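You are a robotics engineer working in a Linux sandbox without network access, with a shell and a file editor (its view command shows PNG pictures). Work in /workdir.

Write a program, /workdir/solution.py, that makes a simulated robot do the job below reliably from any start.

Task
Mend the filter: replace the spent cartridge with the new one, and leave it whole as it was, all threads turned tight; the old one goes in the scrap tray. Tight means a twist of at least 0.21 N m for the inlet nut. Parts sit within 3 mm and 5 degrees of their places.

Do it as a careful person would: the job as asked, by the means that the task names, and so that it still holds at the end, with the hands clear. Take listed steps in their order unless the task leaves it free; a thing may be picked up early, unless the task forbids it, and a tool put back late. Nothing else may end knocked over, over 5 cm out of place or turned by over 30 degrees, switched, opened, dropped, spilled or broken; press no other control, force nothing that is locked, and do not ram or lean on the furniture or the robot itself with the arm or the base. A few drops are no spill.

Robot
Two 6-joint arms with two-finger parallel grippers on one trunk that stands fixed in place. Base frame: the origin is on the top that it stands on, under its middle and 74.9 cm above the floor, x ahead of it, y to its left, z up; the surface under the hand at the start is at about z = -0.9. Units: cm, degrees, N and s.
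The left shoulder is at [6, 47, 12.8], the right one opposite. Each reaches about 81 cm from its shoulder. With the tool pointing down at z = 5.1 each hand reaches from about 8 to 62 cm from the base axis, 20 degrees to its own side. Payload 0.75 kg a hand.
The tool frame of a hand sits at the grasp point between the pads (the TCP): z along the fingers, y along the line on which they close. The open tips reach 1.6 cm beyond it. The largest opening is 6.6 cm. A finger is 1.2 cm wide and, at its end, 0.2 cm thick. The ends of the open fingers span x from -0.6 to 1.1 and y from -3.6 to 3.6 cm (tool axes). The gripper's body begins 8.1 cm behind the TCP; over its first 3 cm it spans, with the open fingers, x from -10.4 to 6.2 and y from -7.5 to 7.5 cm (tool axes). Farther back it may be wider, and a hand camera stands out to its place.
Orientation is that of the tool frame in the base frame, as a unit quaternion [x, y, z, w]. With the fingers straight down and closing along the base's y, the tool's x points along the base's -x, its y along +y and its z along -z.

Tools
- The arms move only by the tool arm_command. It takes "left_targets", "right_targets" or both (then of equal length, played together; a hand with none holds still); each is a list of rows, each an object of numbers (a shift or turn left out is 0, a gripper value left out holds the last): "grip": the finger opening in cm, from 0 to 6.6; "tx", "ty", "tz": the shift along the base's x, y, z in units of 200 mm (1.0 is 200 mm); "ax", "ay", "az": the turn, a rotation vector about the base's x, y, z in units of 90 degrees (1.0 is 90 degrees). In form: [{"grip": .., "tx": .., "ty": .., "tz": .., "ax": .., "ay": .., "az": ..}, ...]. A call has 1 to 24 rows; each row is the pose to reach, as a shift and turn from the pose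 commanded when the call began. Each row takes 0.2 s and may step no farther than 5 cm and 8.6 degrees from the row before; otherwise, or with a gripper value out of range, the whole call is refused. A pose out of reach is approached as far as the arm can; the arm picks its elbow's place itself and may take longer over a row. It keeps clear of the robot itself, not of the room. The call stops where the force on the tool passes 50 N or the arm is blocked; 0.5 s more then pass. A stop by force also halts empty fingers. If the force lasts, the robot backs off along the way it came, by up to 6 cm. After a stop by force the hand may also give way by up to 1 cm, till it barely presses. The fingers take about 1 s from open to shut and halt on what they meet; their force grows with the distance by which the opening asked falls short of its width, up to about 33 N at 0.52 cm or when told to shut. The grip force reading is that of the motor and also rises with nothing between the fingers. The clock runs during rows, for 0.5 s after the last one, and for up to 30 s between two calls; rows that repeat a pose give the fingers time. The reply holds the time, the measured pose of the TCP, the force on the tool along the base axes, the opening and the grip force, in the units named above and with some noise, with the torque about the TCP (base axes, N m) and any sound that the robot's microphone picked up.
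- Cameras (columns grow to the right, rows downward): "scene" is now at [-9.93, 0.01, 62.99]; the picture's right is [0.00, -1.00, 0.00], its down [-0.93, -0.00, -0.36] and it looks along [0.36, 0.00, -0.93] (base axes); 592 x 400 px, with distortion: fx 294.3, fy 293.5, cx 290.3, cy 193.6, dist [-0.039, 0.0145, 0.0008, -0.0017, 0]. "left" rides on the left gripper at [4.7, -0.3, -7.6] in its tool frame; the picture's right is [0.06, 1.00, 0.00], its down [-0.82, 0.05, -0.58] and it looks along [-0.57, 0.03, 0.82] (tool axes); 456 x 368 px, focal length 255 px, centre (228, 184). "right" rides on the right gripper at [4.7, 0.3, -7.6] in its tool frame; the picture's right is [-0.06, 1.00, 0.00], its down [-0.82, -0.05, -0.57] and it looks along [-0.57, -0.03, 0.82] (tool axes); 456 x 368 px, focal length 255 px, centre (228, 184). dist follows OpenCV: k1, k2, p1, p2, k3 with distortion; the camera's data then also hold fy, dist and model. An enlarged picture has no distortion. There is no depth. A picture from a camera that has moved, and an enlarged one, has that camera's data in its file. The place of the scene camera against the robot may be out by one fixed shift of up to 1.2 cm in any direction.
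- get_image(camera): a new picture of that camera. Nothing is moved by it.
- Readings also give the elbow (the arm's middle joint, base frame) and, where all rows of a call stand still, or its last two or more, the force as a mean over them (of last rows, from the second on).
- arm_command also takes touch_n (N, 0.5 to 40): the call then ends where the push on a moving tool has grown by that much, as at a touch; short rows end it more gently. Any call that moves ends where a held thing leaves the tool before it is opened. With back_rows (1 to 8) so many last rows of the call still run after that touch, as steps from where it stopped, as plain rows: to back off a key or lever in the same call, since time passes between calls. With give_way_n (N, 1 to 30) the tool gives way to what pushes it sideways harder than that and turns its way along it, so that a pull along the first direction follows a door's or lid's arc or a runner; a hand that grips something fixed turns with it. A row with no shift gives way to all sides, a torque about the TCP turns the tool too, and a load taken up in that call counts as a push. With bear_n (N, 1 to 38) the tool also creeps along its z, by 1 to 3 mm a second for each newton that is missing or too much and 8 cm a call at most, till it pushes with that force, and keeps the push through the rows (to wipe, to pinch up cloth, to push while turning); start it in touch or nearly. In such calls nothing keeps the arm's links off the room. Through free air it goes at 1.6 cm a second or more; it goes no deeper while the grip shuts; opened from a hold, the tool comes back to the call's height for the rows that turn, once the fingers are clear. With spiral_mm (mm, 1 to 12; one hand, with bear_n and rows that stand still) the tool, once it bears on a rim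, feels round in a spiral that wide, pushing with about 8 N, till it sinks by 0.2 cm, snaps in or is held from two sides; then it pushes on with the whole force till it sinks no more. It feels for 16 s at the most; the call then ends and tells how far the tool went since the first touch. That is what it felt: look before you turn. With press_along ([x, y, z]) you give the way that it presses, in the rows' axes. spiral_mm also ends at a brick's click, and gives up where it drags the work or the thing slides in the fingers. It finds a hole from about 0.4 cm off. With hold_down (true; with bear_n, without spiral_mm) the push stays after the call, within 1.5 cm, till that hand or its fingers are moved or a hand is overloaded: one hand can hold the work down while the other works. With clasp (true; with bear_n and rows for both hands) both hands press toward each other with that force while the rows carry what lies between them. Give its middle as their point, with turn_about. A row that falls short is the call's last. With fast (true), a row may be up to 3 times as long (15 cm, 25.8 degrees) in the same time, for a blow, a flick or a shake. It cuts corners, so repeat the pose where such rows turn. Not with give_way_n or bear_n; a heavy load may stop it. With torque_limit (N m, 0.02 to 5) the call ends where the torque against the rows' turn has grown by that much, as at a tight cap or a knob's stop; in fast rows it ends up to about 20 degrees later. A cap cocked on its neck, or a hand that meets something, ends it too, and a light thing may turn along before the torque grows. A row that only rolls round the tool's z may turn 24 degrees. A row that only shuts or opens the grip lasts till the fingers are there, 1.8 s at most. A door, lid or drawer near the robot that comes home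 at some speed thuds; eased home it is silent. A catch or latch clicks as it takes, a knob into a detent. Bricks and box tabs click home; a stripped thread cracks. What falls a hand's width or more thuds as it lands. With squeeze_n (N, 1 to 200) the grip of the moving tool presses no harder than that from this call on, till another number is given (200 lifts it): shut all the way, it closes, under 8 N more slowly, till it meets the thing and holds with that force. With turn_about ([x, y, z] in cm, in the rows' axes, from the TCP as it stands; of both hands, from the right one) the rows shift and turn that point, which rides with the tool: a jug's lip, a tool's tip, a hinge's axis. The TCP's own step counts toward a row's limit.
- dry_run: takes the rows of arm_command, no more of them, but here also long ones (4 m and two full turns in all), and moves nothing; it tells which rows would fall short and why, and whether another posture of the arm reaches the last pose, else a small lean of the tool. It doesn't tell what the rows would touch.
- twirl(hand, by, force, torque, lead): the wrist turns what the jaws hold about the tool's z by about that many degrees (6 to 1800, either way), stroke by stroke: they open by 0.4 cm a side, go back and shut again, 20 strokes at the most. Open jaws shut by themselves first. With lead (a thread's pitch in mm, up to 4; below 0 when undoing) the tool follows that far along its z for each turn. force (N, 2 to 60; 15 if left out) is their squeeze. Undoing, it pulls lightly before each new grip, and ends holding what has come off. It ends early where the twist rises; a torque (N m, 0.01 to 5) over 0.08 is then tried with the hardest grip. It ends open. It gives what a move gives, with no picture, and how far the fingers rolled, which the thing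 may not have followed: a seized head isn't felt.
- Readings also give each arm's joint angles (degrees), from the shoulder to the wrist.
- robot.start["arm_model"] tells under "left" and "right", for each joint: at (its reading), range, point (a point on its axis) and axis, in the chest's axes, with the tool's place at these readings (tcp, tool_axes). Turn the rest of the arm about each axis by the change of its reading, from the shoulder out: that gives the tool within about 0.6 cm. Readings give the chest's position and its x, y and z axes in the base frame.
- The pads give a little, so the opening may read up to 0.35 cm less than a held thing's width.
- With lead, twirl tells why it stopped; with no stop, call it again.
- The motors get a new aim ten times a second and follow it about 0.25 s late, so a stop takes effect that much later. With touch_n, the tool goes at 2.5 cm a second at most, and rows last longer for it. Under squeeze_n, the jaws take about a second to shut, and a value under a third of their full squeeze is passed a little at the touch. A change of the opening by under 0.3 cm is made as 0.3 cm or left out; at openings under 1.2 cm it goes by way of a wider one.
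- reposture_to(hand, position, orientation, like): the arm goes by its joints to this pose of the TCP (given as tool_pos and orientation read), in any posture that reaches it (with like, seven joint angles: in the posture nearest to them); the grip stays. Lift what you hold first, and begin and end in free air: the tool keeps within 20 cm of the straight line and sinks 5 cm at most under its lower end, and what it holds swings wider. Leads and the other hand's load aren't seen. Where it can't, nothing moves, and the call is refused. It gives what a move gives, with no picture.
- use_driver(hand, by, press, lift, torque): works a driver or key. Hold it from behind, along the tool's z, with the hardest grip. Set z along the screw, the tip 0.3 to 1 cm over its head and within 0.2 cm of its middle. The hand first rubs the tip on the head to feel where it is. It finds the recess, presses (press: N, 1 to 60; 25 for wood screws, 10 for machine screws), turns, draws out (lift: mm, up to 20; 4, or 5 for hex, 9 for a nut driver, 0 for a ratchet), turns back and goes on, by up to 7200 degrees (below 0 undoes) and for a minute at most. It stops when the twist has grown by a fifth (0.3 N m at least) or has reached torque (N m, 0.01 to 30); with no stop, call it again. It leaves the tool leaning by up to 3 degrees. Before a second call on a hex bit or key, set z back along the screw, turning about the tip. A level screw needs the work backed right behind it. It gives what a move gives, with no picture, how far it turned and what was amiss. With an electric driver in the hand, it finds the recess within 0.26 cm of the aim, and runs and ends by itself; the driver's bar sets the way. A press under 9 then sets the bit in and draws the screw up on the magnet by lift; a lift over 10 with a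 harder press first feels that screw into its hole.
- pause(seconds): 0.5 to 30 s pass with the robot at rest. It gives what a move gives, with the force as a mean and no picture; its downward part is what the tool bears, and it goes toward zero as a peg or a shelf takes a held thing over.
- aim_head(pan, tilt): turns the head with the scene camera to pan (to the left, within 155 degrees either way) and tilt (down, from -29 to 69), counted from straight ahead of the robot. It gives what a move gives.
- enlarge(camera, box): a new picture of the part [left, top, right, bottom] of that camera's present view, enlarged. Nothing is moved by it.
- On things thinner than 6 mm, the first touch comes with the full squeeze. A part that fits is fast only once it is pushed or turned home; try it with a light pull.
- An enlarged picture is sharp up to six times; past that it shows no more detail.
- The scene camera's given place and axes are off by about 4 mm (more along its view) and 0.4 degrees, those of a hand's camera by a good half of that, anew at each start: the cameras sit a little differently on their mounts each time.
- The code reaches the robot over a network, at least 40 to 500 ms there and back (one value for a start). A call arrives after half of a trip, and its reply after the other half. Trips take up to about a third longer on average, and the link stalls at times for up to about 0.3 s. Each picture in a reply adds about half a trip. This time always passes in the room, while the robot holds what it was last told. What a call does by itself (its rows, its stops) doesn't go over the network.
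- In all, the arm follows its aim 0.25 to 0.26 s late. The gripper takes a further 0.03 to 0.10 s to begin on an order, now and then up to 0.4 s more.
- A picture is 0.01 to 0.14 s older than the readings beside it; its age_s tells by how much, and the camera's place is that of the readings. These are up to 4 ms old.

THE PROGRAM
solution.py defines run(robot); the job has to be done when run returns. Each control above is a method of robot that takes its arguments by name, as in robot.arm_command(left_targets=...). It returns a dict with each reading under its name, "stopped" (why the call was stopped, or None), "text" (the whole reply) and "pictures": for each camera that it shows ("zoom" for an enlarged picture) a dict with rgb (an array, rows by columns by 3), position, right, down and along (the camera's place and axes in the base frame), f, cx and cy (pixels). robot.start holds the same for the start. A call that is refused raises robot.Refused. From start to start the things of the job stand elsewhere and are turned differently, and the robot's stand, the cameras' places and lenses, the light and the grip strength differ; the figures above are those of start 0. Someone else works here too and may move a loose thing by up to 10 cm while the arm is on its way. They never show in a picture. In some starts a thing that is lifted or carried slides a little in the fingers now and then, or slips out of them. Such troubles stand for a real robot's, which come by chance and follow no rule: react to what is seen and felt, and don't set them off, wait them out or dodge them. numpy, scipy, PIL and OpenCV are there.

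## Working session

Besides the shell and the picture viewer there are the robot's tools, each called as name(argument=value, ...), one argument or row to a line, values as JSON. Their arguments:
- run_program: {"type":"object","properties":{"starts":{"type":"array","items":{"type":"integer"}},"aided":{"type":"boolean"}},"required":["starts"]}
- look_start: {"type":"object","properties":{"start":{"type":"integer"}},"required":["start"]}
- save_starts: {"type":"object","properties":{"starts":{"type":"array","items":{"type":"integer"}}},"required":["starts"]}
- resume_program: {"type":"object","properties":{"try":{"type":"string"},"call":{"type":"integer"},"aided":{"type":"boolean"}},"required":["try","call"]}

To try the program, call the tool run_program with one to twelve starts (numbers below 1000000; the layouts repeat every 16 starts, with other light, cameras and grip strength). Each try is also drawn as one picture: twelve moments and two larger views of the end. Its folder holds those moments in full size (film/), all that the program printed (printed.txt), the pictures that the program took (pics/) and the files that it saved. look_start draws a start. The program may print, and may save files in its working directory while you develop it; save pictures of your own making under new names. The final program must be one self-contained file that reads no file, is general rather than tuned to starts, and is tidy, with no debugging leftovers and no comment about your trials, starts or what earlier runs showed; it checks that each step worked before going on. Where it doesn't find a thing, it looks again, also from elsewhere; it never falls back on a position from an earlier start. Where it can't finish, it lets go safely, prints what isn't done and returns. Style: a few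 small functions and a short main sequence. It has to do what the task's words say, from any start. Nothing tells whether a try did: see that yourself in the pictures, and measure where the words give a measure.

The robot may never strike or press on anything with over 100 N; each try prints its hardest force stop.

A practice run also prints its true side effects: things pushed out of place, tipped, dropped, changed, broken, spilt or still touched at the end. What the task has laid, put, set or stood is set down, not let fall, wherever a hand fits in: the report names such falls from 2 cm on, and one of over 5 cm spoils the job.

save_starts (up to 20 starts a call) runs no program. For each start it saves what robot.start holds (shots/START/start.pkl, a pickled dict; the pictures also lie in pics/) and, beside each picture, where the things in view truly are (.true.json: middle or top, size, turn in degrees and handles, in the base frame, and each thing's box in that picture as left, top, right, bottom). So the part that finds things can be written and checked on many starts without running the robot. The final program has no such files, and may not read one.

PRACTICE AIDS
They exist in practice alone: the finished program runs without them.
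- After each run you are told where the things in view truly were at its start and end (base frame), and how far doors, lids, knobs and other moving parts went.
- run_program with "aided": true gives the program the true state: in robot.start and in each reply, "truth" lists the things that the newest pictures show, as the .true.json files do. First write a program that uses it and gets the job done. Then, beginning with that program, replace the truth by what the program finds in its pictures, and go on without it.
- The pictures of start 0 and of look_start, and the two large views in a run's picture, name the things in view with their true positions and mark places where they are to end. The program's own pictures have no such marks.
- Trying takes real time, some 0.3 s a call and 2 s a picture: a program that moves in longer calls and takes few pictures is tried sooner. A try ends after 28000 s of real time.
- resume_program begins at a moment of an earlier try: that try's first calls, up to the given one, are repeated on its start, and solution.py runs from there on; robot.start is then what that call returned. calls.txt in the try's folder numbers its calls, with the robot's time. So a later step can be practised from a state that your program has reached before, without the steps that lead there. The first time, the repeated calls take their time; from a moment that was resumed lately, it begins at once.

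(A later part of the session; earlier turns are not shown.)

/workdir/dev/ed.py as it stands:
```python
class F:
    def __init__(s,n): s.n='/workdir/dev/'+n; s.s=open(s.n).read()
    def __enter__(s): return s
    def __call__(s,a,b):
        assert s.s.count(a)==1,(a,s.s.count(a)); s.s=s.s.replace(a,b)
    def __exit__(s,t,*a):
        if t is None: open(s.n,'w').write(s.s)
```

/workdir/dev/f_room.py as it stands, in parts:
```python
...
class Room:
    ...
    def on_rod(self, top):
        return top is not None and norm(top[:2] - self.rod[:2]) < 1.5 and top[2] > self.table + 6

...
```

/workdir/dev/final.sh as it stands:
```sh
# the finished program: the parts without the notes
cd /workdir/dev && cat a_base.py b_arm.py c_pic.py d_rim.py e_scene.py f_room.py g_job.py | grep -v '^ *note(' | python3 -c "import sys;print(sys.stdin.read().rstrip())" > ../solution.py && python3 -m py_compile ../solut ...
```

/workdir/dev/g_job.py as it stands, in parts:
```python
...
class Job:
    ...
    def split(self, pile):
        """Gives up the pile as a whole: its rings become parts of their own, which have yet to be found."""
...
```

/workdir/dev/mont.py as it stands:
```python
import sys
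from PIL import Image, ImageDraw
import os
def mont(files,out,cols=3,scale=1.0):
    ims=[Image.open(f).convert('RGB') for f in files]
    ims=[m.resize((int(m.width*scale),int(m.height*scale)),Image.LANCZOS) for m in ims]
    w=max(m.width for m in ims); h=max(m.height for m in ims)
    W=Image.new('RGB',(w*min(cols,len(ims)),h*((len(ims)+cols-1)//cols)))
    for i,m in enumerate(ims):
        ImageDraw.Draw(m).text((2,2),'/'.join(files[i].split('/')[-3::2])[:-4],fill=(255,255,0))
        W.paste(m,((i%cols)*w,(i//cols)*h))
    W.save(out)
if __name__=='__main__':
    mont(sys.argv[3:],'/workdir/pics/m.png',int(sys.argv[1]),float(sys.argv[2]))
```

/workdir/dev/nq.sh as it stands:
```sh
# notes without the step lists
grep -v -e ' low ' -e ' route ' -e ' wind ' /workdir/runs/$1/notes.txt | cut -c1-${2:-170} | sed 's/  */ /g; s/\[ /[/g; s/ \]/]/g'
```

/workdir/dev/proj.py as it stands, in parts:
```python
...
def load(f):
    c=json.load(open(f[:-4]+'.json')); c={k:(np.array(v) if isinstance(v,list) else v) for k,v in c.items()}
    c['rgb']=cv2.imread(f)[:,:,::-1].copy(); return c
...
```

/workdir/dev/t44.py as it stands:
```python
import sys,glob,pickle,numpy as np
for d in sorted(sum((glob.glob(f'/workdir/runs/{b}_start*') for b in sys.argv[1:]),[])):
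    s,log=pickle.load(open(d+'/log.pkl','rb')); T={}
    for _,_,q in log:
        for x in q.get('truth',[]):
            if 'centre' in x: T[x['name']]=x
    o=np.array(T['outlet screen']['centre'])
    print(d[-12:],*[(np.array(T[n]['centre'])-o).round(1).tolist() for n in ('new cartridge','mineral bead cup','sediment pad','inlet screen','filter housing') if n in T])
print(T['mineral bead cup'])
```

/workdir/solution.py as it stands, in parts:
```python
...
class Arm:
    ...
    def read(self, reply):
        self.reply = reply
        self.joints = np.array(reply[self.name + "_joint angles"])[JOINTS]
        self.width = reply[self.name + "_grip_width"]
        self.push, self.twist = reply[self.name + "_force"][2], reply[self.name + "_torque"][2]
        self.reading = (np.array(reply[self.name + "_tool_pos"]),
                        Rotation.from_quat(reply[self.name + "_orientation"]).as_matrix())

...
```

```bash
cd /workdir && cp dev/final_v4.py solution.py; for s in 452 453 455; do echo == $s; sh dev/nq.sh 088_start$s 140 | grep -e DROP -e MISSED -e "plan turn" -e LOCATED -e tight | head -24; done; sh dev/nq.sh 088_start453 110 | awk '/DROP/{n++} n==2' | grep -e fallen -e views | head -16; python3 dev/t44.py 088
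```

```text
== 452
[43] LOCATED new cartridge [8. -9.28 3.74]
[158] DROP housing [10.84, 9.33, 20.24]
[158] MISSED a part has left the left hand
[412] MISSED the pile lacks a ring
[429] LOCATED inlet screen [18.46 -6.54 0.97]
[455] DROP inlet screen [19.77, 14.63, 12.89]
[455] MISSED a part has left the left hand
[465] LOCATED inlet screen [20.08 8.02 0.97]
[466] LOCATED sediment pad [18.02 -6.42 1.18]
[970] tight [0.29 0.37 0.45]
== 453
[45] LOCATED new cartridge [27.06 7.3 2.73]
[115] DROP inlet nut [19.34, 17.37, 17.91]
[115] MISSED a part has left the left hand
[149] plan turn inlet nut 20.53 12 left [23.98 45.28 1.5 -40.82 -40. 0.] [20. -6. 0.99 30. 50. 0.] 3.07
[155] DROP inlet nut [24.74, 45.15, 5.5]
[155] MISSED a part has left the left hand
[194] MISSED the left hand did not get there (out of reach)
== 455
[44] LOCATED new cartridge [24.42 7.51 3.57]
[132] DROP inlet nut [14.87, 14.65, 17.88]
[132] MISSED a part has left the left hand
[170] plan turn inlet nut 35.65 10 left [12.35 27.02 2.41 -94.84 0. 0.] [-2. 14. 2.63 60. 0. 0.] 2.53
[194] MISSED the inlet nut is not where it was
[229] plan turn inlet nut 20.49 13 left [-3.09 15.94 2.33 -27.37 50. 0.] [24. 22. 1.96 0. -40. 0.] 3.14
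[262] MISSED the left hand did not get there (stopped in row 7 (left hand): the force on the tool passed its limit at 51 N (the readings are
[282] DROP housing [13.12, 8.68, 22.87]
[282] MISSED a part has left the left hand
[301] DROP housing [8.5, 20.77, 17.69]
[301] MISSED a part has left the left hand
[330] plan turn housing 39.03 9 left [2.17 14.25 3.32 -63.12 -40. 0.] [-4. 16. 7.33 -30. 50. 0.] 5.29
[354] LOCATED housing [-4.29 16. 9.16]
[793] tight [0.41 0.44 0.54]
[175] views 26 -0.83
[177] fallen inlet nut [14.57 37.94 0.63] [14.82 38.16 -1.53] [-0.41 0.25 -0.88] 0.49
[179] fallen inlet nut [14.57 37.94 0.63] [14.2 38.12 1.63] [-0.23 -0.13 0.97] 0.52
[181] fallen inlet nut [14.57 37.94 0.63] [12.7 36.31 -0.2] [0.76 0.42 -0.5] 0.54
[184] fallen inlet nut [14.57 37.94 0.63] [14.8 38.5 0.34] [-0.75 -0.59 -0.3] 0.55
[187] fallen inlet nut [14.57 37.94 0.63] [12.7 37.11 -0.03] [0.78 0.57 -0.25] 0.56
[190] fallen inlet nut [14.57 37.94 0.63] [14.44 38.48 0.9] [0.21 0.25 0.95] 0.58
[193] fallen inlet nut [14.57 37.94 0.63] [13.65 37.58 1.06] [-0.25 -0.09 0.96] 0.59
[215] views 10 -1.65
[236] views 99 1.73
[268] views 0 -34.21
088_start450 [-0.1, 0.0, 2.4] [-0.2, 0.0, 5.2] [-0.2, 0.1, 6.8] [-0.2, 0.1, 7.8] [-0.2, 0.1, 4.2]
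088_start451 [0.0, 0.0, 2.3] [0.0, 0.0, 5.0] [0.0, 0.0, 6.5] [0.0, 0.0, 7.5] [0.0, 0.0, 4.1]
088_start452 [0.0, 0.0, 2.3] [0.0, 0.0, 5.1] [0.0, 0.0, 6.7] [0.0, 0.1, 7.7] [0.0, 0.1, 4.2]Traceback (most recent call last):
  File "/workdir/dev/t44.py", line 7, in <module>
    o=np.array(T['outlet screen']['centre'])
               ~^^^^^^^^^^^^^^^^^
KeyError: 'outlet screen'
```

```bash
cd /workdir && sh dev/nq.sh 088_start452 150 | awk -F'[][]' '$2>=366 && $2<=432' | grep -v -e "spot inlet nut" -e "spot housing" -e "spot spent"; python3 - <<'E'
import pickle,numpy as np
s,log=pickle.load(open('/workdir/runs/088_start452/log.pkl','rb'))
for k in range(368,414):
    n,kw,r=log[k]
    T={x['name'].split()[-1]:x['centre'] for x in r.get('truth',[]) if x['name'] in('mineral bead cup','sediment pad','inlet screen')}
    if n=='arm_command' and not 388<k<406: print(k+1,len(list(kw.values())[0]),r['left_tool_pos'],r['left_grip_width'],r['left_force'],r['stopped'])
    elif T: print(k+1,n,T)
E
```

```text
[371] spot pile of rings 1.20 [15.87 28.52 3.47] [0.1 0.27 -0.41] 1.50
[372] plan pile of rings [8.19 0.36] left [15.78 28.25 2.08 -30. 0. 0.] [10.52 9.04 10.98 0. 0. 0.] True
[374] look pile of rings [15.76 28.23 3.89] [-0.01 -0.02 0.01] 1.69
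[383] grasp pile of rings [-0.08 0.01 -0.02 0.33 0.27 -0.04] 4.12 4.39
[385] in hand pile of rings [-0.01 -0.15 0.56] [-1.99 -3.1 0.13] 1.43 4.12
[388] in hand pile of rings [-0.02 0. -0.02] [0.25 -0.43 0.02] 1.29 4.12
[408] down pile of rings [0.23 -0.45 -1.22 0.38 1.97 -0.31]
[412] look pile of rings [17.96 -6.39 2.17] [-0.25 0.02 -0.71] 0.98
[412] MISSED the pile lacks a ring
[420] spot pile of rings 1.20 [18.3 -6.51 1.32] [0.09 -0.1 -1.56] 1.39
[429] spot inlet screen 1.20 [18.3 -6.5 1.34] [0.09 -0.09 -1.55] 1.55
[429] LOCATED inlet screen [18.46 -6.54 0.97]
[430] spot sediment pad 1.20 [17.82 -6.38 0.77] [-0.39 0.03 -1.18] 0.09
[431] spot sediment pad 11 [29.52 -3.73 -1.63] [11.31 2.68 -2.81] 0.21
[432] spot sediment pad 4 [9.97 8.87 10.31] [-0.56 -0.17 -1.53] 0.23
369 enlarge {'cup': [15.8, 28.3, 0.9], 'pad': [15.8, 28.2, 2.5], 'screen': [15.8, 28.2, 3.5]}
370 enlarge {'cup': [15.8, 28.3, 0.9], 'pad': [15.8, 28.2, 2.5], 'screen': [15.8, 28.2, 3.5]}
371 enlarge {'cup': [15.8, 28.3, 0.9], 'pad': [15.8, 28.2, 2.5], 'screen': [15.8, 28.2, 3.5]}
372 enlarge {'cup': [15.8, 28.3, 0.9], 'pad': [15.8, 28.2, 2.5], 'screen': [15.8, 28.2, 3.5]}
373 14 [15.61, 29.12, 8.95] 6.61 [1.7, 0.2, 4.6] None
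374 enlarge {'cup': [15.8, 28.3, 0.9], 'pad': [15.8, 28.2, 2.5], 'screen': [15.8, 28.2, 3.5]}
375 7 [15.54, 28.81, 2.75] 6.61 [-0.4, -0.7, 5.1] None
376 5 [15.7, 28.29, 2.66] 6.61 [0.6, -0.2, 5.0] None
377 5 [15.67, 28.32, 2.23] 6.61 [2.7, -0.5, 4.7] None
378 5 [15.69, 28.34, 2.11] 6.61 [0.8, 1.6, 4.6] None
379 5 [15.89, 28.23, 2.15] 6.61 [1.2, -0.4, 3.6] None
380 5 [15.9, 28.46, 2.11] 6.61 [1.0, 0.2, 5.0] None
381 5 [15.8, 28.45, 2.22] 6.61 [0.4, -0.3, 4.8] None
382 5 [15.73, 28.38, 2.09] 6.61 [1.4, 0.1, 4.8] None
383 1 [15.7, 28.37, 2.07] 4.12 [1.6, -0.4, 6.0] None
384 8 [15.59, 28.46, 5.61] 4.12 [-0.9, -1.6, -7.0] None
385 enlarge {'cup': [15.4, 28.3, 0.9], 'pad': [15.6, 28.4, 5.4], 'screen': [15.5, 28.3, 6.5]}
386 5 [15.84, 28.12, 7.4] 4.12 [-1.1, -0.6, -7.0] None
387 24 [17.79, -5.77, 4.45] 4.12 [-2.3, 14.8, -1.4] None
388 enlarge {'cup': [15.4, 28.3, 0.9], 'pad': [17.7, -6.0, 4.4], 'screen': [17.7, -6.0, 5.5]}
389 4 [18.39, -6.08, 4.63] 4.12 [-0.1, -1.6, 1.5] None
390 arm_command {'cup': [15.4, 28.3, 0.9], 'pad': [18.3, -6.4, 4.9], 'screen': [18.3, -6.4, 6.0]}
391 arm_command {'cup': [15.4, 28.3, 0.9], 'pad': [18.4, -6.5, 4.9], 'screen': [18.4, -6.5, 6.0]}
392 arm_command {'cup': [15.4, 28.3, 0.9], 'pad': [18.4, -6.6, 4.9], 'screen': [18.4, -6.6, 6.0]}
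393 arm_command {'cup': [15.4, 28.3, 0.9], 'pad': [18.4, -6.7, 4.9], 'screen': [18.4, -6.6, 6.0]}
394 arm_command {'cup': [15.4, 28.3, 0.9], 'pad': [18.4, -6.6, 4.5], 'screen': [18.4, -6.6, 5.6]}
395 arm_command {'cup': [15.4, 28.3, 0.9], 'pad': [18.4, -6.7, 4.5], 'screen': [18.4, -6.6, 5.5]}
396 arm_command {'cup': [15.4, 28.3, 0.9], 'pad': [18.4, -6.7, 4.3], 'screen': [18.4, -6.6, 5.4]}
397 arm_command {'cup': [15.4, 28.3, 0.9], 'pad': [18.4, -6.7, 4.2], 'screen': [18.4, -6.7, 5.2]}
398 arm_command {'cup': [15.4, 28.3, 0.9], 'pad': [18.4, -6.7, 3.9], 'screen': [18.4, -6.6, 5.0]}
399 arm_command {'cup': [15.4, 28.3, 0.9], 'pad': [18.4, -6.5, 3.6], 'screen': [18.4, -6.5, 4.6]}
400 arm_command {'cup': [15.4, 28.3, 0.9], 'pad': [18.4, -6.5, 3.3], 'screen': [18.4, -6.5, 4.4]}
401 arm_command {'cup': [15.4, 28.3, 0.9], 'pad': [18.4, -6.5, 2.8], 'screen': [18.4, -6.5, 3.9]}
402 arm_command {'cup': [15.4, 28.3, 0.9], 'pad': [18.4, -6.5, 2.7], 'screen': [18.4, -6.5, 3.8]}
403 arm_command {'cup': [15.4, 28.3, 0.9], 'pad': [18.4, -6.6, 2.4], 'screen': [18.4, -6.5, 3.4]}
404 arm_command {'cup': [15.4, 28.3, 0.9], 'pad': [18.5, -6.6, 2.2], 'screen': [18.5, -6.5, 3.2]}
405 arm_command {'cup': [15.4, 28.3, 0.9], 'pad': [18.5, -6.5, 1.9], 'screen': [18.5, -6.5, 2.9]}
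406 arm_command {'cup': [15.4, 28.3, 0.9], 'pad': [18.4, -6.5, 1.5], 'screen': [18.5, -6.4, 2.6]}
407 3 [18.58, -6.23, 1.58] 4.12 [1.9, -7.3, 13.9] None
408 1 [18.58, -6.23, 1.58] 4.12 [0.2, -5.2, 12.9] None
409 1 [17.83, -6.44, 1.67] 5.74 [-3.2, -3.3, 4.6] None
410 6 [18.62, -6.02, 5.54] 5.8 [-0.7, 1.3, -5.2] None
411 1 [18.65, -6.02, 5.72] 6.61 [0.9, -2.6, -4.3] None
412 enlarge {'cup': [15.4, 28.3, 0.9], 'pad': [18.3, -6.5, 0.5], 'screen': [18.3, -6.5, 1.6]}
413 1 [18.65, -6.02, 5.72] 6.61 [0.9, -2.8, -3.8] None
414 7 [18.68, -6.13, 12.65] 6.61 [0.6, -1.1, -3.9] None
```

```bash
cd /workdir && sh dev/final.sh; awk 'length>120' solution.py; grep -n -i -e "start " -e trial -e "truth" -e "open(" -e "print(" solution.py | cut -c1-140; python3 -m pyflakes solution.py 2>&1 | head; sed -n '/def spot/,/def locate_tray/p;/def set_down/,/def thread/p' dev/g_job.py; md5sum solution.py
```

```text
0
1350 ../solution.py
370:    """Best of a score over the box from -1 to 1 in each dimension, by breeding random trials."""
372:    trials = (np.arange(first)[:, None] * EVEN[:len(steps)] + 0.5) % 1 * 2 - 1
374:        scores = np.concatenate([score(some, number) for some in np.array_split(trials, len(trials) // 2000 + 1)])
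377:        winner, trials = trials[best[0]], np.resize(trials[best], (300, len(steps)))
378:        trials[len(best):] += random.normal(size=trials[len(best):].shape) * np.minimum(steps, 0.5) * shrink
379:        trials = np.clip(trials, -1, 1)
435:    def frames(trials):
436:        axes = axis + trials[:, 3:] @ tilts
437:        return top + trials[:, :3] @ shifts, axes / norm(axes)[:, None]
439:    def score(trials, number):
440:        tops, axes = frames(trials)
486:    def edges(trials):
487:        yaw = np.arctan2(middle[1], middle[0]) + 0.9 * trials[:, 0]
489:        foot = middle - 12 * UP + into * (10 * trials[:, 1:2] - 5) + np.cross(UP, into) * 12 * trials[:, 2:3]
490:        return foot, into, 21 + 2 * trials[:, 3]
496:    def score(trials, _):
497:        foot, into, half = edges(trials)
661:        def corners(trials):
662:            poses = np.tile([start, start, goal, goal], (len(trials), 1, 1))
663:            poses[:, 1:3, :3] += trials.reshape(-1, 2, 3) * [14, 14, 12] + [0, 0, 8]
675:        def score(trials, _):
676:            paths = corners(trials)
1190:        for _ in range(int(4500 / (start - end))):
1331:                print(f"While letting go, {trouble}.")
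1346:        print("The filter is mended.")
1349:        print(f"Stopped, as {trouble}. Not done: {left}.")
python3.13: No module named pyflakes
    def spot(self, picture, part, height, least=STANDS):
        """The part's top as this picture's camera sees it: where it was, near there, or where its colour is."""
        room, guesses = self.room, []
        last = part.origin if part.top is None else part.top
        if last is not None:
            guesses += [(last, 1.2), (np.r_[last[:2], height], 11)]
        if part.tint:
            guesses += [(part.seat, 4)]
        if part.colour:
            pixels = peaks(cv2.GaussianBlur(part.colour(picture.rgb), (0, 0), 4), 3)
            guesses += [(guess, 2.5) for guess in picture.points(pixels, height)] if len(pixels) else []
        for guess, reach in guesses:
            zoom = picture.enlarge(self.robot, guess[None], reach + 3.5)
            threaded = self.worker and room.on_rod(guess)
            alike, depth = [] if threaded else room.others(part), 0.045 * norm(guess - zoom.place)
            top, _, quality = fit_rims(zoom, part.rims, guess, reach, depth, ignore=alike, tint=part.tint)
            note("spot", part.name, reach, top, top - guess, quality)
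            if threaded and room.on_rod(top) and quality > (SEEN if part.tint else least):
                return top
            apart = not self.worker or room.distance(picture.level(top, height), [part, "tray"]) > -0.5
            if apart and quality > STANDS:
                return top
        return None

    def locate(self, picture, part, least=STANDS):
        """Updates the part's place if the picture shows it elsewhere; tells whether it shows it at all."""
        height = self.room.table + part.height
        top = self.spot(picture, part, height, least)
        if top is None:
            return False
        if self.room.on_rod(top):
            part.top = np.r_[self.room.rod[:2], max(top[2], part.seat[2])]
        elif part.top is None or norm(picture.level(top, part.top[2]) - part.top) > 0.9:
            part.top = picture.level(top, height)
            note("LOCATED", part.name, part.top)
        return True

    def locate_tray(self, picture):
    def set_down(self, arm, put, unsure=False):
        """Stands the held part on the table or in the tray; if unsure how far it reaches down, feels from high up."""
        part = arm.load
        top = put[:3] + part.depth * UP
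        self.go(arm, arm.pose_for(top + 5 * UP, put[3]))
        unsure |= self.look_in_hand(arm) == np.inf
        pose = arm.pose_for(top, put[3])
        above = pose + (4.2 if unsure or self.room.in_tray(top) else 1) * RISE
        arm.move(above + 0.6 * RISE, above, step=1.5)
        limits = 1.5, 4.2 if unsure else 1.5      # two touches, as a joint may stick once
        if not any(arm.lower(pose[2] - 4) and arm.height() < pose[2] + limit for limit in limits):
            raise Missed(f"the {part.name} did not come to stand where it should")
        note("down", part.name, arm.where() - pose)
        self.release(arm, part)

    def thread(self, arm, roll, deep):
4dbdade0bd743dd36d321913bde6402e  solution.py
```

```bash
cd /workdir/dev && python3 - <<'E'
from ed import F
with F('g_job.py') as r:
    r('threaded = self.worker and room.on_rod(guess)','threaded = room.rod is not None and room.on_rod(guess)')
    r('''        limits = 1.5, 4.2 if unsure else 1.5      # two touches, as a joint may stick once''','''        limits = [1.5, 4.2 if unsure else 1.5]      # two touches, as a joint may stick once''')
E
sed -i 's/\btrials\b/draws/g' c_pic.py d_rim.py e_scene.py f_room.py g_job.py && cd .. && sh dev/final.sh && awk 'length>120' solution.py; python3 - <<'E'
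import ast,re,collections
s=open('/workdir/solution.py').read(); t=ast.parse(s)
names=[n.name for n in ast.walk(t) if isinstance(n,(ast.FunctionDef,ast.ClassDef))]
names+=[x.id for n in t.body if isinstance(n,ast.Assign) for x in ast.walk(n.targets[0]) if isinstance(x,ast.Name)]
print('unused',[n for n in names if len(re.findall(r'\b'+n+r'\b',s))<2])
st={n.attr for n in ast.walk(t) if isinstance(n,ast.Attribute) and isinstance(n.ctx,ast.Store)}; ld={n.attr for n in ast.walk(t) if isinstance(n,ast.Attribute) and isinstance(n.ctx,ast.Load)}
print('attrs never read',st-ld)
for f in ast.walk(t):
    if isinstance(f,ast.FunctionDef):
        a={n.id for n in ast.walk(f) if isinstance(n,ast.Name) and isinstance(n.ctx,ast.Store)}|{x.arg for x in f.args.args}; b={n.id for n in ast.walk(f) if isinstance(n,ast.Name) and isinstance(n.ctx,ast.Load)}
        if a-b-{'_','self'}: print(f.name,a-b)
print(sorted(((f.end_lineno-f.lineno+1,f.name) for f in ast.walk(t) if isinstance(f,ast.FunctionDef)),reverse=True)[:6])
E
cp solution.py dev/final_v5.py; mkdir -p dev/keep5; cp dev/[a-g]_*.py dev/keep5/; md5sum solution.py
```

```text
0
1350 ../solution.py
unused ['run']
attrs never read set()
[(39, 'calibrate'), (32, 'carry'), (31, 'route'), (29, 'thread'), (26, 'fit_rims'), (26, 'find_leaflet')]
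84bc06bbf06294b90159593ed8ee591d  solution.py
```

run_program(
  starts=[7000,7001,7002,7003,7004,7005,7006,7007,7008,7009,7010,7011],
)

```text
start 7000: the program ran to its end; ended at 1012 s after 572 calls; force stops 0; side effects: none; picture: runs/089_start7000/film.png
truly, at the start (base frame, cm): new cartridge middle [17.5, 6.9, 1.8], turned -60.0 degrees; filter housing middle [13.8, -11.4, 8.8], turned 100.0 degrees; inlet nut middle [13.8, -11.4, 14.8], turned 40.0 degrees; scrap top [10.4, 23.6, 0.4], turned 100.0 degrees; scrap tray middle [10.4, 23.6, 1.7], turned 100.0 degrees
truly, at the end (base frame, cm): filter housing middle [13.8, -11.4, 8.8], turned 100.0 degrees; inlet nut middle [13.8, -11.4, 14.7], turned -76.0 degrees; spent cartridge middle [10.0, 23.2, 2.2], turned 57.0 degrees; scrap top [10.4, 23.6, 0.4], turned 100.0 degrees; scrap tray middle [10.4, 23.6, 1.7], turned 100.0 degrees
The filter is mended.

start 7001: the program ran to its end; ended at 1078 s after 680 calls; force stops 0; side effects: none; picture: runs/089_start7001/film.png
truly, at the start (base frame, cm): new cartridge middle [5.6, -9.0, 0.9], turned -131.0 degrees; filter housing middle [8.6, 4.4, 7.5], turned -93.0 degrees; inlet nut middle [8.6, 4.4, 13.3], turned 14.0 degrees; scrap top [1.7, -23.3, -0.5], turned -102.0 degrees; leaflet middle [24.5, -1.5, 11.6], turned -100.0 degrees; scrap tray middle [1.7, -23.3, 0.7], turned -102.0 degrees
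truly, at the end (base frame, cm): filter housing middle [8.6, 4.5, 7.5], turned -87.0 degrees; inlet nut middle [8.6, 4.4, 13.2], turned 34.0 degrees; spent cartridge middle [1.9, -22.3, 1.3], turned -51.0 degrees; scrap top [1.7, -23.2, -0.5], turned -102.0 degrees
The filter is mended.

start 7002: the program ran to its end; ended at 1045 s after 594 calls; force stops 0; side effects: none; picture: runs/089_start7002/film.png
truly, at the start (base frame, cm): new cartridge middle [11.0, 4.1, 1.1], turned 127.0 degrees; filter housing middle [20.3, 10.6, 7.7], turned -96.0 degrees; inlet nut middle [20.3, 10.6, 13.4], turned 51.0 degrees; scrap top [7.6, -17.1, -0.2], turned 76.0 degrees; leaflet middle [39.9, -4.1, 12.5], turned -98.0 degrees; scrap tray middle [7.6, -17.1, 1.1], turned 76.0 degrees
truly, at the end (base frame, cm): filter housing middle [20.3, 10.6, 7.7], turned -95.0 degrees; inlet nut middle [20.3, 10.6, 13.3], turned -28.0 degrees; spent cartridge middle [7.4, -17.0, 1.5], turned -116.0 degrees; scrap top [7.6, -17.1, -0.2], turned 76.0 degrees
The filter is mended.

start 7003: the program ran to its end; ended at 1083 s after 598 calls; force stops 0; side effects: none; picture: runs/089_start7003/film.png
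truly, at the start (base frame, cm): new cartridge middle [15.0, -9.4, 1.2], turned 27.0 degrees; filter housing middle [11.9, 10.8, 7.9], turned -85.0 degrees; inlet nut middle [11.9, 10.8, 13.8], turned 128.0 degrees; scrap top [12.2, -24.3, -0.2], turned -85.0 degrees; leaflet middle [35.8, 9.7, 12.8], turned -75.0 degrees; scrap tray middle [12.2, -24.3, 1.1], turned -85.0 degrees
truly, at the end (base frame, cm): filter housing middle [12.0, 10.8, 7.9], turned -85.0 degrees; inlet nut middle [11.9, 10.8, 13.7], turned 169.0 degrees; spent cartridge middle [12.2, -24.3, 1.6], turned -153.0 degrees; scrap top [12.2, -24.3, -0.2], turned -85.0 degrees; scrap tray middle [12.2, -24.3, 1.1], turned -85.0 degrees; leaflet middle [35.8, 9.7, 12.8], turned -75.0 degrees
The filter is mended.

start 7004: the program ran to its end; ended at 2482 s after 961 calls; force stops 0; side effects: none; picture: runs/089_start7004/film.png
truly, at the start (base frame, cm): new cartridge middle [-4.9, -14.2, 0.9], turned 50.0 degrees; filter housing middle [5.1, 9.0, 7.7], turned -93.0 degrees; inlet nut middle [5.1, 9.0, 13.5], turned -93.0 degrees; scrap top [0.4, -25.8, -0.5], turned -93.0 degrees; leaflet middle [24.5, 9.2, 12.8], turned -102.0 degrees; scrap tray middle [0.4, -25.8, 0.8], turned -93.0 degrees
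truly, at the end (base frame, cm): outlet screen middle [5.1, 9.0, 3.6], turned -93.0 degrees; new cartridge middle [5.2, 8.9, 5.9], turned 18.0 degrees; mineral bead cup middle [-15.1, -10.9, 1.2], turned 10.0 degrees; inlet screen middle [10.2, 28.2, -0.4], turned -90.0 degrees; inlet nut middle [0.3, 24.0, 0.3], turned 145.0 degrees; spent cartridge middle [0.4, -25.8, 1.3], turned -123.0 degrees; scrap top [0.4, -25.8, -0.5], turned -93.0 degrees; leaflet middle [24.5, 9.2, 12.8], turned -102.0 degrees
Stopped, as the bead cup is nowhere to be seen. Not done: pile of rings fitted to the filter; housing fitted to the filter; inlet nut fitted to the filter.

start 7005: the program ran to its end; ended at 1027 s after 564 calls; force stops 0; side effects: none; picture: runs/089_start7005/film.png
truly, at the start (base frame, cm): new cartridge middle [21.3, -5.0, 1.2], turned -69.0 degrees; filter housing middle [13.2, 5.4, 7.8], turned -102.0 degrees; inlet nut middle [13.2, 5.4, 13.5], turned -5.0 degrees; scrap top [2.9, -28.1, -0.1], turned -102.0 degrees; leaflet middle [45.1, -2.5, 12.3], turned -102.0 degrees; scrap tray middle [2.9, -28.1, 1.2], turned -102.0 degrees
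truly, at the end (base frame, cm): filter housing middle [13.2, 5.4, 7.8], turned -103.0 degrees; inlet nut middle [13.2, 5.4, 13.5], turned -12.0 degrees; spent cartridge middle [2.9, -28.0, 1.6], turned -85.0 degrees; scrap top [2.8, -28.0, -0.1], turned -102.0 degrees; scrap tray middle [2.8, -28.0, 1.2], turned -102.0 degrees
The filter is mended.

start 7006: the program ran to its end; ended at 1081 s after 614 calls; force stops 0; side effects: none; picture: runs/089_start7006/film.png
truly, at the start (base frame, cm): new cartridge middle [18.6, 11.9, 1.0], turned 135.0 degrees; filter housing middle [12.1, -9.1, 7.7], turned 102.0 degrees; inlet nut middle [12.1, -9.1, 13.6], turned 7.0 degrees; scrap top [8.0, 25.8, -0.4], turned 102.0 degrees; scrap tray middle [8.0, 25.8, 1.0], turned 102.0 degrees
truly, at the end (base frame, cm): filter housing middle [12.1, -9.1, 7.7], turned 56.0 degrees; inlet nut middle [12.1, -9.1, 13.5], turned 177.0 degrees; spent cartridge middle [7.3, 25.4, 1.4], turned 55.0 degrees; scrap top [8.0, 25.8, -0.4], turned 102.0 degrees; scrap tray middle [8.0, 25.8, 1.0], turned 102.0 degrees
The filter is mended.

start 7007: the program ran to its end; ended at 1020 s after 576 calls; force stops 0; side effects: none; picture: runs/089_start7007/film.png
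truly, at the start (base frame, cm): new cartridge middle [24.9, 11.4, 1.3], turned 72.0 degrees; filter housing middle [14.9, 10.0, 8.0], turned -101.0 degrees; inlet nut middle [14.9, 10.0, 13.7], turned -101.0 degrees; scrap top [5.3, -23.8, -0.1], turned -101.0 degrees; leaflet middle [42.1, -2.1, 12.4], turned -114.0 degrees; scrap tray middle [5.3, -23.8, 1.2], turned -101.0 degrees
truly, at the end (base frame, cm): new cartridge middle [15.0, 10.0, 6.2], turned -2.0 degrees; filter housing middle [15.0, 10.0, 8.0], turned -102.0 degrees; inlet nut middle [14.9, 10.0, 13.7], turned -69.0 degrees; spent cartridge middle [5.1, -23.7, 1.7], turned -104.0 degrees; scrap top [5.3, -23.7, -0.1], turned -101.0 degrees; scrap tray middle [5.3, -23.7, 1.2], turned -101.0 degrees
The filter is mended.

start 7008: the program ran to its end; ended at 967 s after 569 calls; force stops 0; side effects: none; picture: runs/089_start7008/film.png
truly, at the start (base frame, cm): new cartridge middle [9.6, -3.0, 0.9], turned 155.0 degrees; filter housing middle [9.9, 11.0, 7.5], turned -100.0 degrees; inlet nut middle [9.9, 11.0, 13.3], turned -94.0 degrees; scrap top [1.1, -23.0, -0.5], turned -100.0 degrees; leaflet middle [32.3, -2.2, 13.2], turned -84.0 degrees
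truly, at the end (base frame, cm): filter housing middle [10.0, 11.0, 7.5], turned -100.0 degrees; inlet nut middle [9.9, 11.0, 13.2], turned 54.0 degrees; spent cartridge middle [1.2, -22.8, 1.3], turned -40.0 degrees; scrap top [1.1, -23.0, -0.5], turned -100.0 degrees
The filter is mended.

start 7009: the program ran to its end; ended at 952 s after 563 calls; force stops 0; side effects: none; picture: runs/089_start7009/film.png
truly, at the start (base frame, cm): new cartridge middle [8.6, -9.6, 1.2], turned -152.0 degrees; filter housing middle [17.4, 9.0, 7.8], turned -94.0 degrees; inlet nut middle [17.4, 9.0, 13.7], turned 126.0 degrees; scrap top [12.1, -25.8, -0.2], turned -94.0 degrees; leaflet middle [44.8, 6.5, 13.4], turned -114.0 degrees; scrap tray middle [12.1, -25.8, 1.1], turned -94.0 degrees
truly, at the end (base frame, cm): filter housing middle [17.3, 9.0, 7.8], turned -97.0 degrees; inlet nut middle [17.4, 9.0, 13.4], turned -159.0 degrees; spent cartridge middle [11.7, -26.1, 1.6], turned -141.0 degrees; scrap top [12.1, -25.8, -0.2], turned -94.0 degrees; scrap tray middle [12.1, -25.8, 1.1], turned -94.0 degrees
The filter is mended.

start 7010: the program ran to its end; ended at 987 s after 585 calls; force stops 0; side effects: none; picture: runs/089_start7010/film.png
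truly, at the start (base frame, cm): new cartridge middle [9.3, -7.4, 1.3], turned -179.0 degrees; filter housing middle [12.4, 10.3, 8.2], turned -90.0 degrees; inlet nut middle [12.4, 10.3, 14.2], turned -90.0 degrees; scrap top [9.2, -24.6, -0.2], turned -90.0 degrees; leaflet middle [33.6, 14.0, 13.4], turned -75.0 degrees; scrap tray middle [9.2, -24.6, 1.2], turned -90.0 degrees
truly, at the end (base frame, cm): filter housing middle [12.4, 10.3, 8.2], turned -90.0 degrees; inlet nut middle [12.4, 10.3, 14.2], turned 143.0 degrees; spent cartridge middle [8.5, -24.4, 1.7], turned -150.0 degrees; scrap top [9.2, -24.6, -0.2], turned -90.0 degrees; leaflet middle [33.6, 14.0, 13.4], turned -75.0 degrees; scrap tray middle [9.2, -24.6, 1.2], turned -90.0 degrees
The filter is mended.

start 7011: the program ran to its end; ended at 960 s after 587 calls; force stops 0; side effects: none; picture: runs/089_start7011/film.png
truly, at the start (base frame, cm): new cartridge middle [16.7, -8.2, 1.0], turned 142.0 degrees; filter housing middle [14.4, 8.7, 7.7], turned -99.0 degrees; inlet nut middle [14.4, 8.7, 13.5], turned 56.0 degrees; scrap top [5.8, -25.4, -0.5], turned -99.0 degrees; leaflet middle [44.2, 17.0, 11.6], turned -104.0 degrees; scrap tray middle [5.8, -25.4, 0.8], turned -99.0 degrees
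truly, at the end (base frame, cm): filter housing middle [14.5, 8.7, 7.7], turned -101.0 degrees; inlet nut middle [14.4, 8.7, 13.4], turned 111.0 degrees; spent cartridge middle [6.1, -24.8, 1.3], turned -135.0 degrees; scrap top [5.8, -25.4, -0.5], turned -99.0 degrees; leaflet middle [44.2, 17.0, 11.6], turned -104.0 degrees; scrap tray middle [5.8, -25.4, 0.8], turned -99.0 degrees
The filter is mended.
```

View /workdir/runs/089_start7004/film.png

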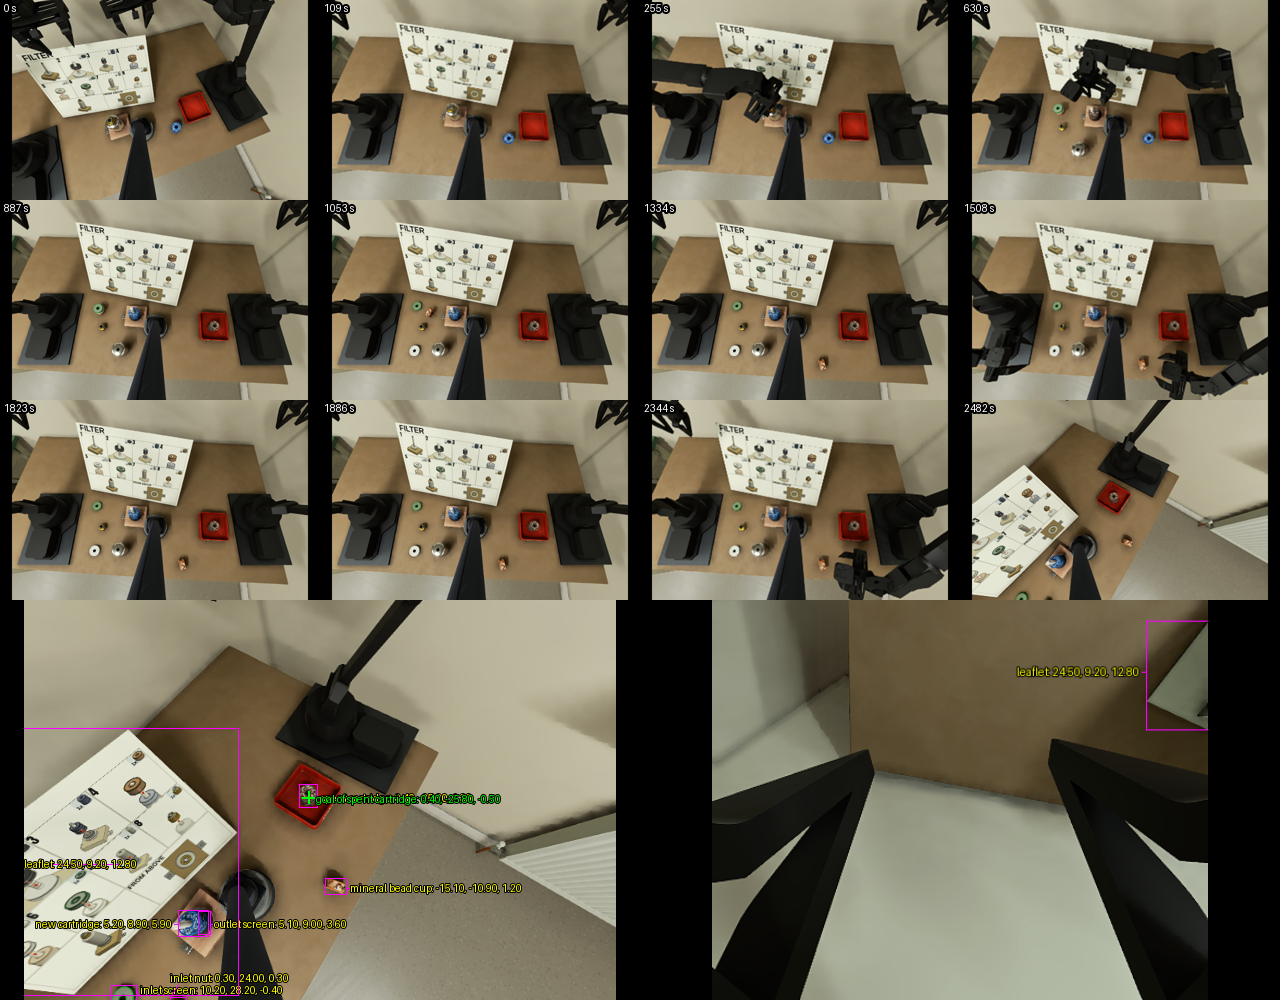

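```bash
cd /workdir && ls runs/089_start7004 && sed -n '380,386p' runs/089_start7004/calls.txt | cut -c1-250; cat dev/calls.py; cat dev/slips.py | head -30
```

```text
calls.txt
film
film.png
pics
printed.txt
solution.py
380 734.2 s enlarge
381 734.8 s enlarge
382 735.5 s enlarge
383 736.2 s enlarge
384 736.9 s enlarge
385 743.1 s arm_command
386 743.5 s enlarge
import pickle,sys,numpy as np
np.set_printoptions(precision=2,suppress=True,linewidth=200)
s,log=pickle.load(open(f'/workdir/runs/{sys.argv[1]}/log.pkl','rb'))
a,b=int(sys.argv[2]),int(sys.argv[3]); h=sys.argv[4] if len(sys.argv)>4 else 'left'
want=sys.argv[5] if len(sys.argv)>5 else 'nut'
for i in range(a,min(b+1,len(log)+1)):
    n,kw,r=log[i-1]
    t=[(x['name'],x.get('middle',x.get('top')),x.get('turn')) for x in r.get('truth',[]) if want in x['name']]
    rows=kw.get(h+'_targets')
    d=''
    if rows: d=f"{len(rows)} "+(' '.join(f"{k}={v*(20 if k[0]=='t' else 90 if k[0]=='a' else 1):.2f}" for k,v in rows[-1].items() if k in('tz','az','grip')))
    print(i,n[:7],d,np.array(r.get(h+'_tool_pos',[])),np.array(r.get(h+'_force',[])),r.get(h+'_torque',[0,0,0])[2],r.get(h+'_grip_width'),t if n!='arm_command' else '',(r.get('stopped') or '')[:60])
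import pickle,os,re,sys
n=0
for run in sorted(os.listdir('../runs')):
    if run[:3]<(sys.argv[1] if len(sys.argv)>1 else '025') or not os.path.exists(f'../runs/{run}/log.pkl'): continue
    start,log=pickle.load(open(f'../runs/{run}/log.pkl','rb')); n+=1
    notes=open(f'../runs/{run}/notes.txt').read().split('\n')
    for i,(name,kw,r) in enumerate(log):
        if r.get('stopped') and 'held thing' in r['stopped']:
            g=[l for l in notes if ' grasp ' in l and int(l[1:l.index(']')])<=i+1][-1]
            part=g.split(' grasp ')[1].split(' [')[0]
            key={'inlet nut':'nut','pile of rings':'bead','rings':'bead'}.get(part,part)
            seq=[(k+1,t['centre'],t['tilt']) for k,(_,_,q) in enumerate(log) for t in q.get('truth',[]) if key in t['name']]
            b=[s for s in seq if s[0]<=i]; a=[s for s in seq if s[0]>i+3]
            print(run,i+1,part,'before',b[-1] if b else None,'after',a[0] if a else None)
print(n,'runs')
```

```bash
cd /workdir && python3 - <<'E'
import json,glob,os
L=[l.split() for l in open('runs/089_start7004/calls.txt') if l[0].isdigit()]
print(open('runs/089_start7004/calls.txt').read()[:300])
P=sorted(glob.glob('runs/089_start7004/pics/*.png'),key=lambda x:int(os.path.basename(x).split('_')[0]))
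P=[p for p in P if not os.path.basename(p).startswith('000')]
C=[l for l in L if l[3] in('enlarge','get_image')]
print(len(P),len(C))
print(' '.join(f"{c[0]}:{float(c[1]):.0f}:{os.path.basename(p)[:5]}:{'S' if json.load(open(p[:-3]+'json'))['position'][2]>50 else 'H'}" for c,p in zip(C,P) if 820<float(c[1])<1400 and json.load(open(p[:-3]+'json'))['position'][2]<50))
E
```

```text
1 5.2 s arm_command
2 6.3 s reposture_to
3 11.8 s arm_command
4 12.9 s reposture_to
5 14.6 s aim_head
6 15.0 s get_image
7 15.6 s enlarge
8 17.3 s aim_head
9 17.7 s get_image
10 22.3 s arm_command
11 22.6 s enlarge
12 26.7 s arm_command
13 27.1 s enlarge
14 33.2 s arm_command
15 35.3 s arm_command
1
333 333
466:878:514_z:H 476:896:524_z:H 481:905:529_z:H 484:912:532_z:H 486:917:534_z:H 509:951:558_z:H 537:987:586_z:H 539:996:588_z:H 541:1006:590_z:H 547:1017:596_z:H 550:1024:599_z:H 560:1038:610_z:H 576:1060:626_z:H 578:1072:628_z:H 599:1108:649_z:H 601:1119:651_z:H 604:1132:654_z:H 606:1142:656_z:H 609:1157:659_z:H 612:1174:663_z:H 615:1190:666_z:H 617:1201:668_z:H 619:1213:670_z:H 621:1222:672_z:H 624:1238:676_z:H 627:1254:679_z:H 629:1265:681_z:H 631:1276:683_z:H 650:1320:703_z:H 673:1354:726_z:H 675:1364:728_z:H 677:1376:730_z:H 679:1387:732_z:H
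```

```bash
cd /workdir && D=runs/089_start7004/pics; python3 dev/mont.py 6 0.62 $(for n in 514 524 529 532 534 558 586 596 610 649 651 654 656 659 663 666 668 670 672 676 679 681 683 703 726 728 730 732; do echo $D/${n}_zoom.png; done) $(ls $D/7[3-5][0-9]_zoom.png | sed -n '3,10p')
```

```text
(no output)
```

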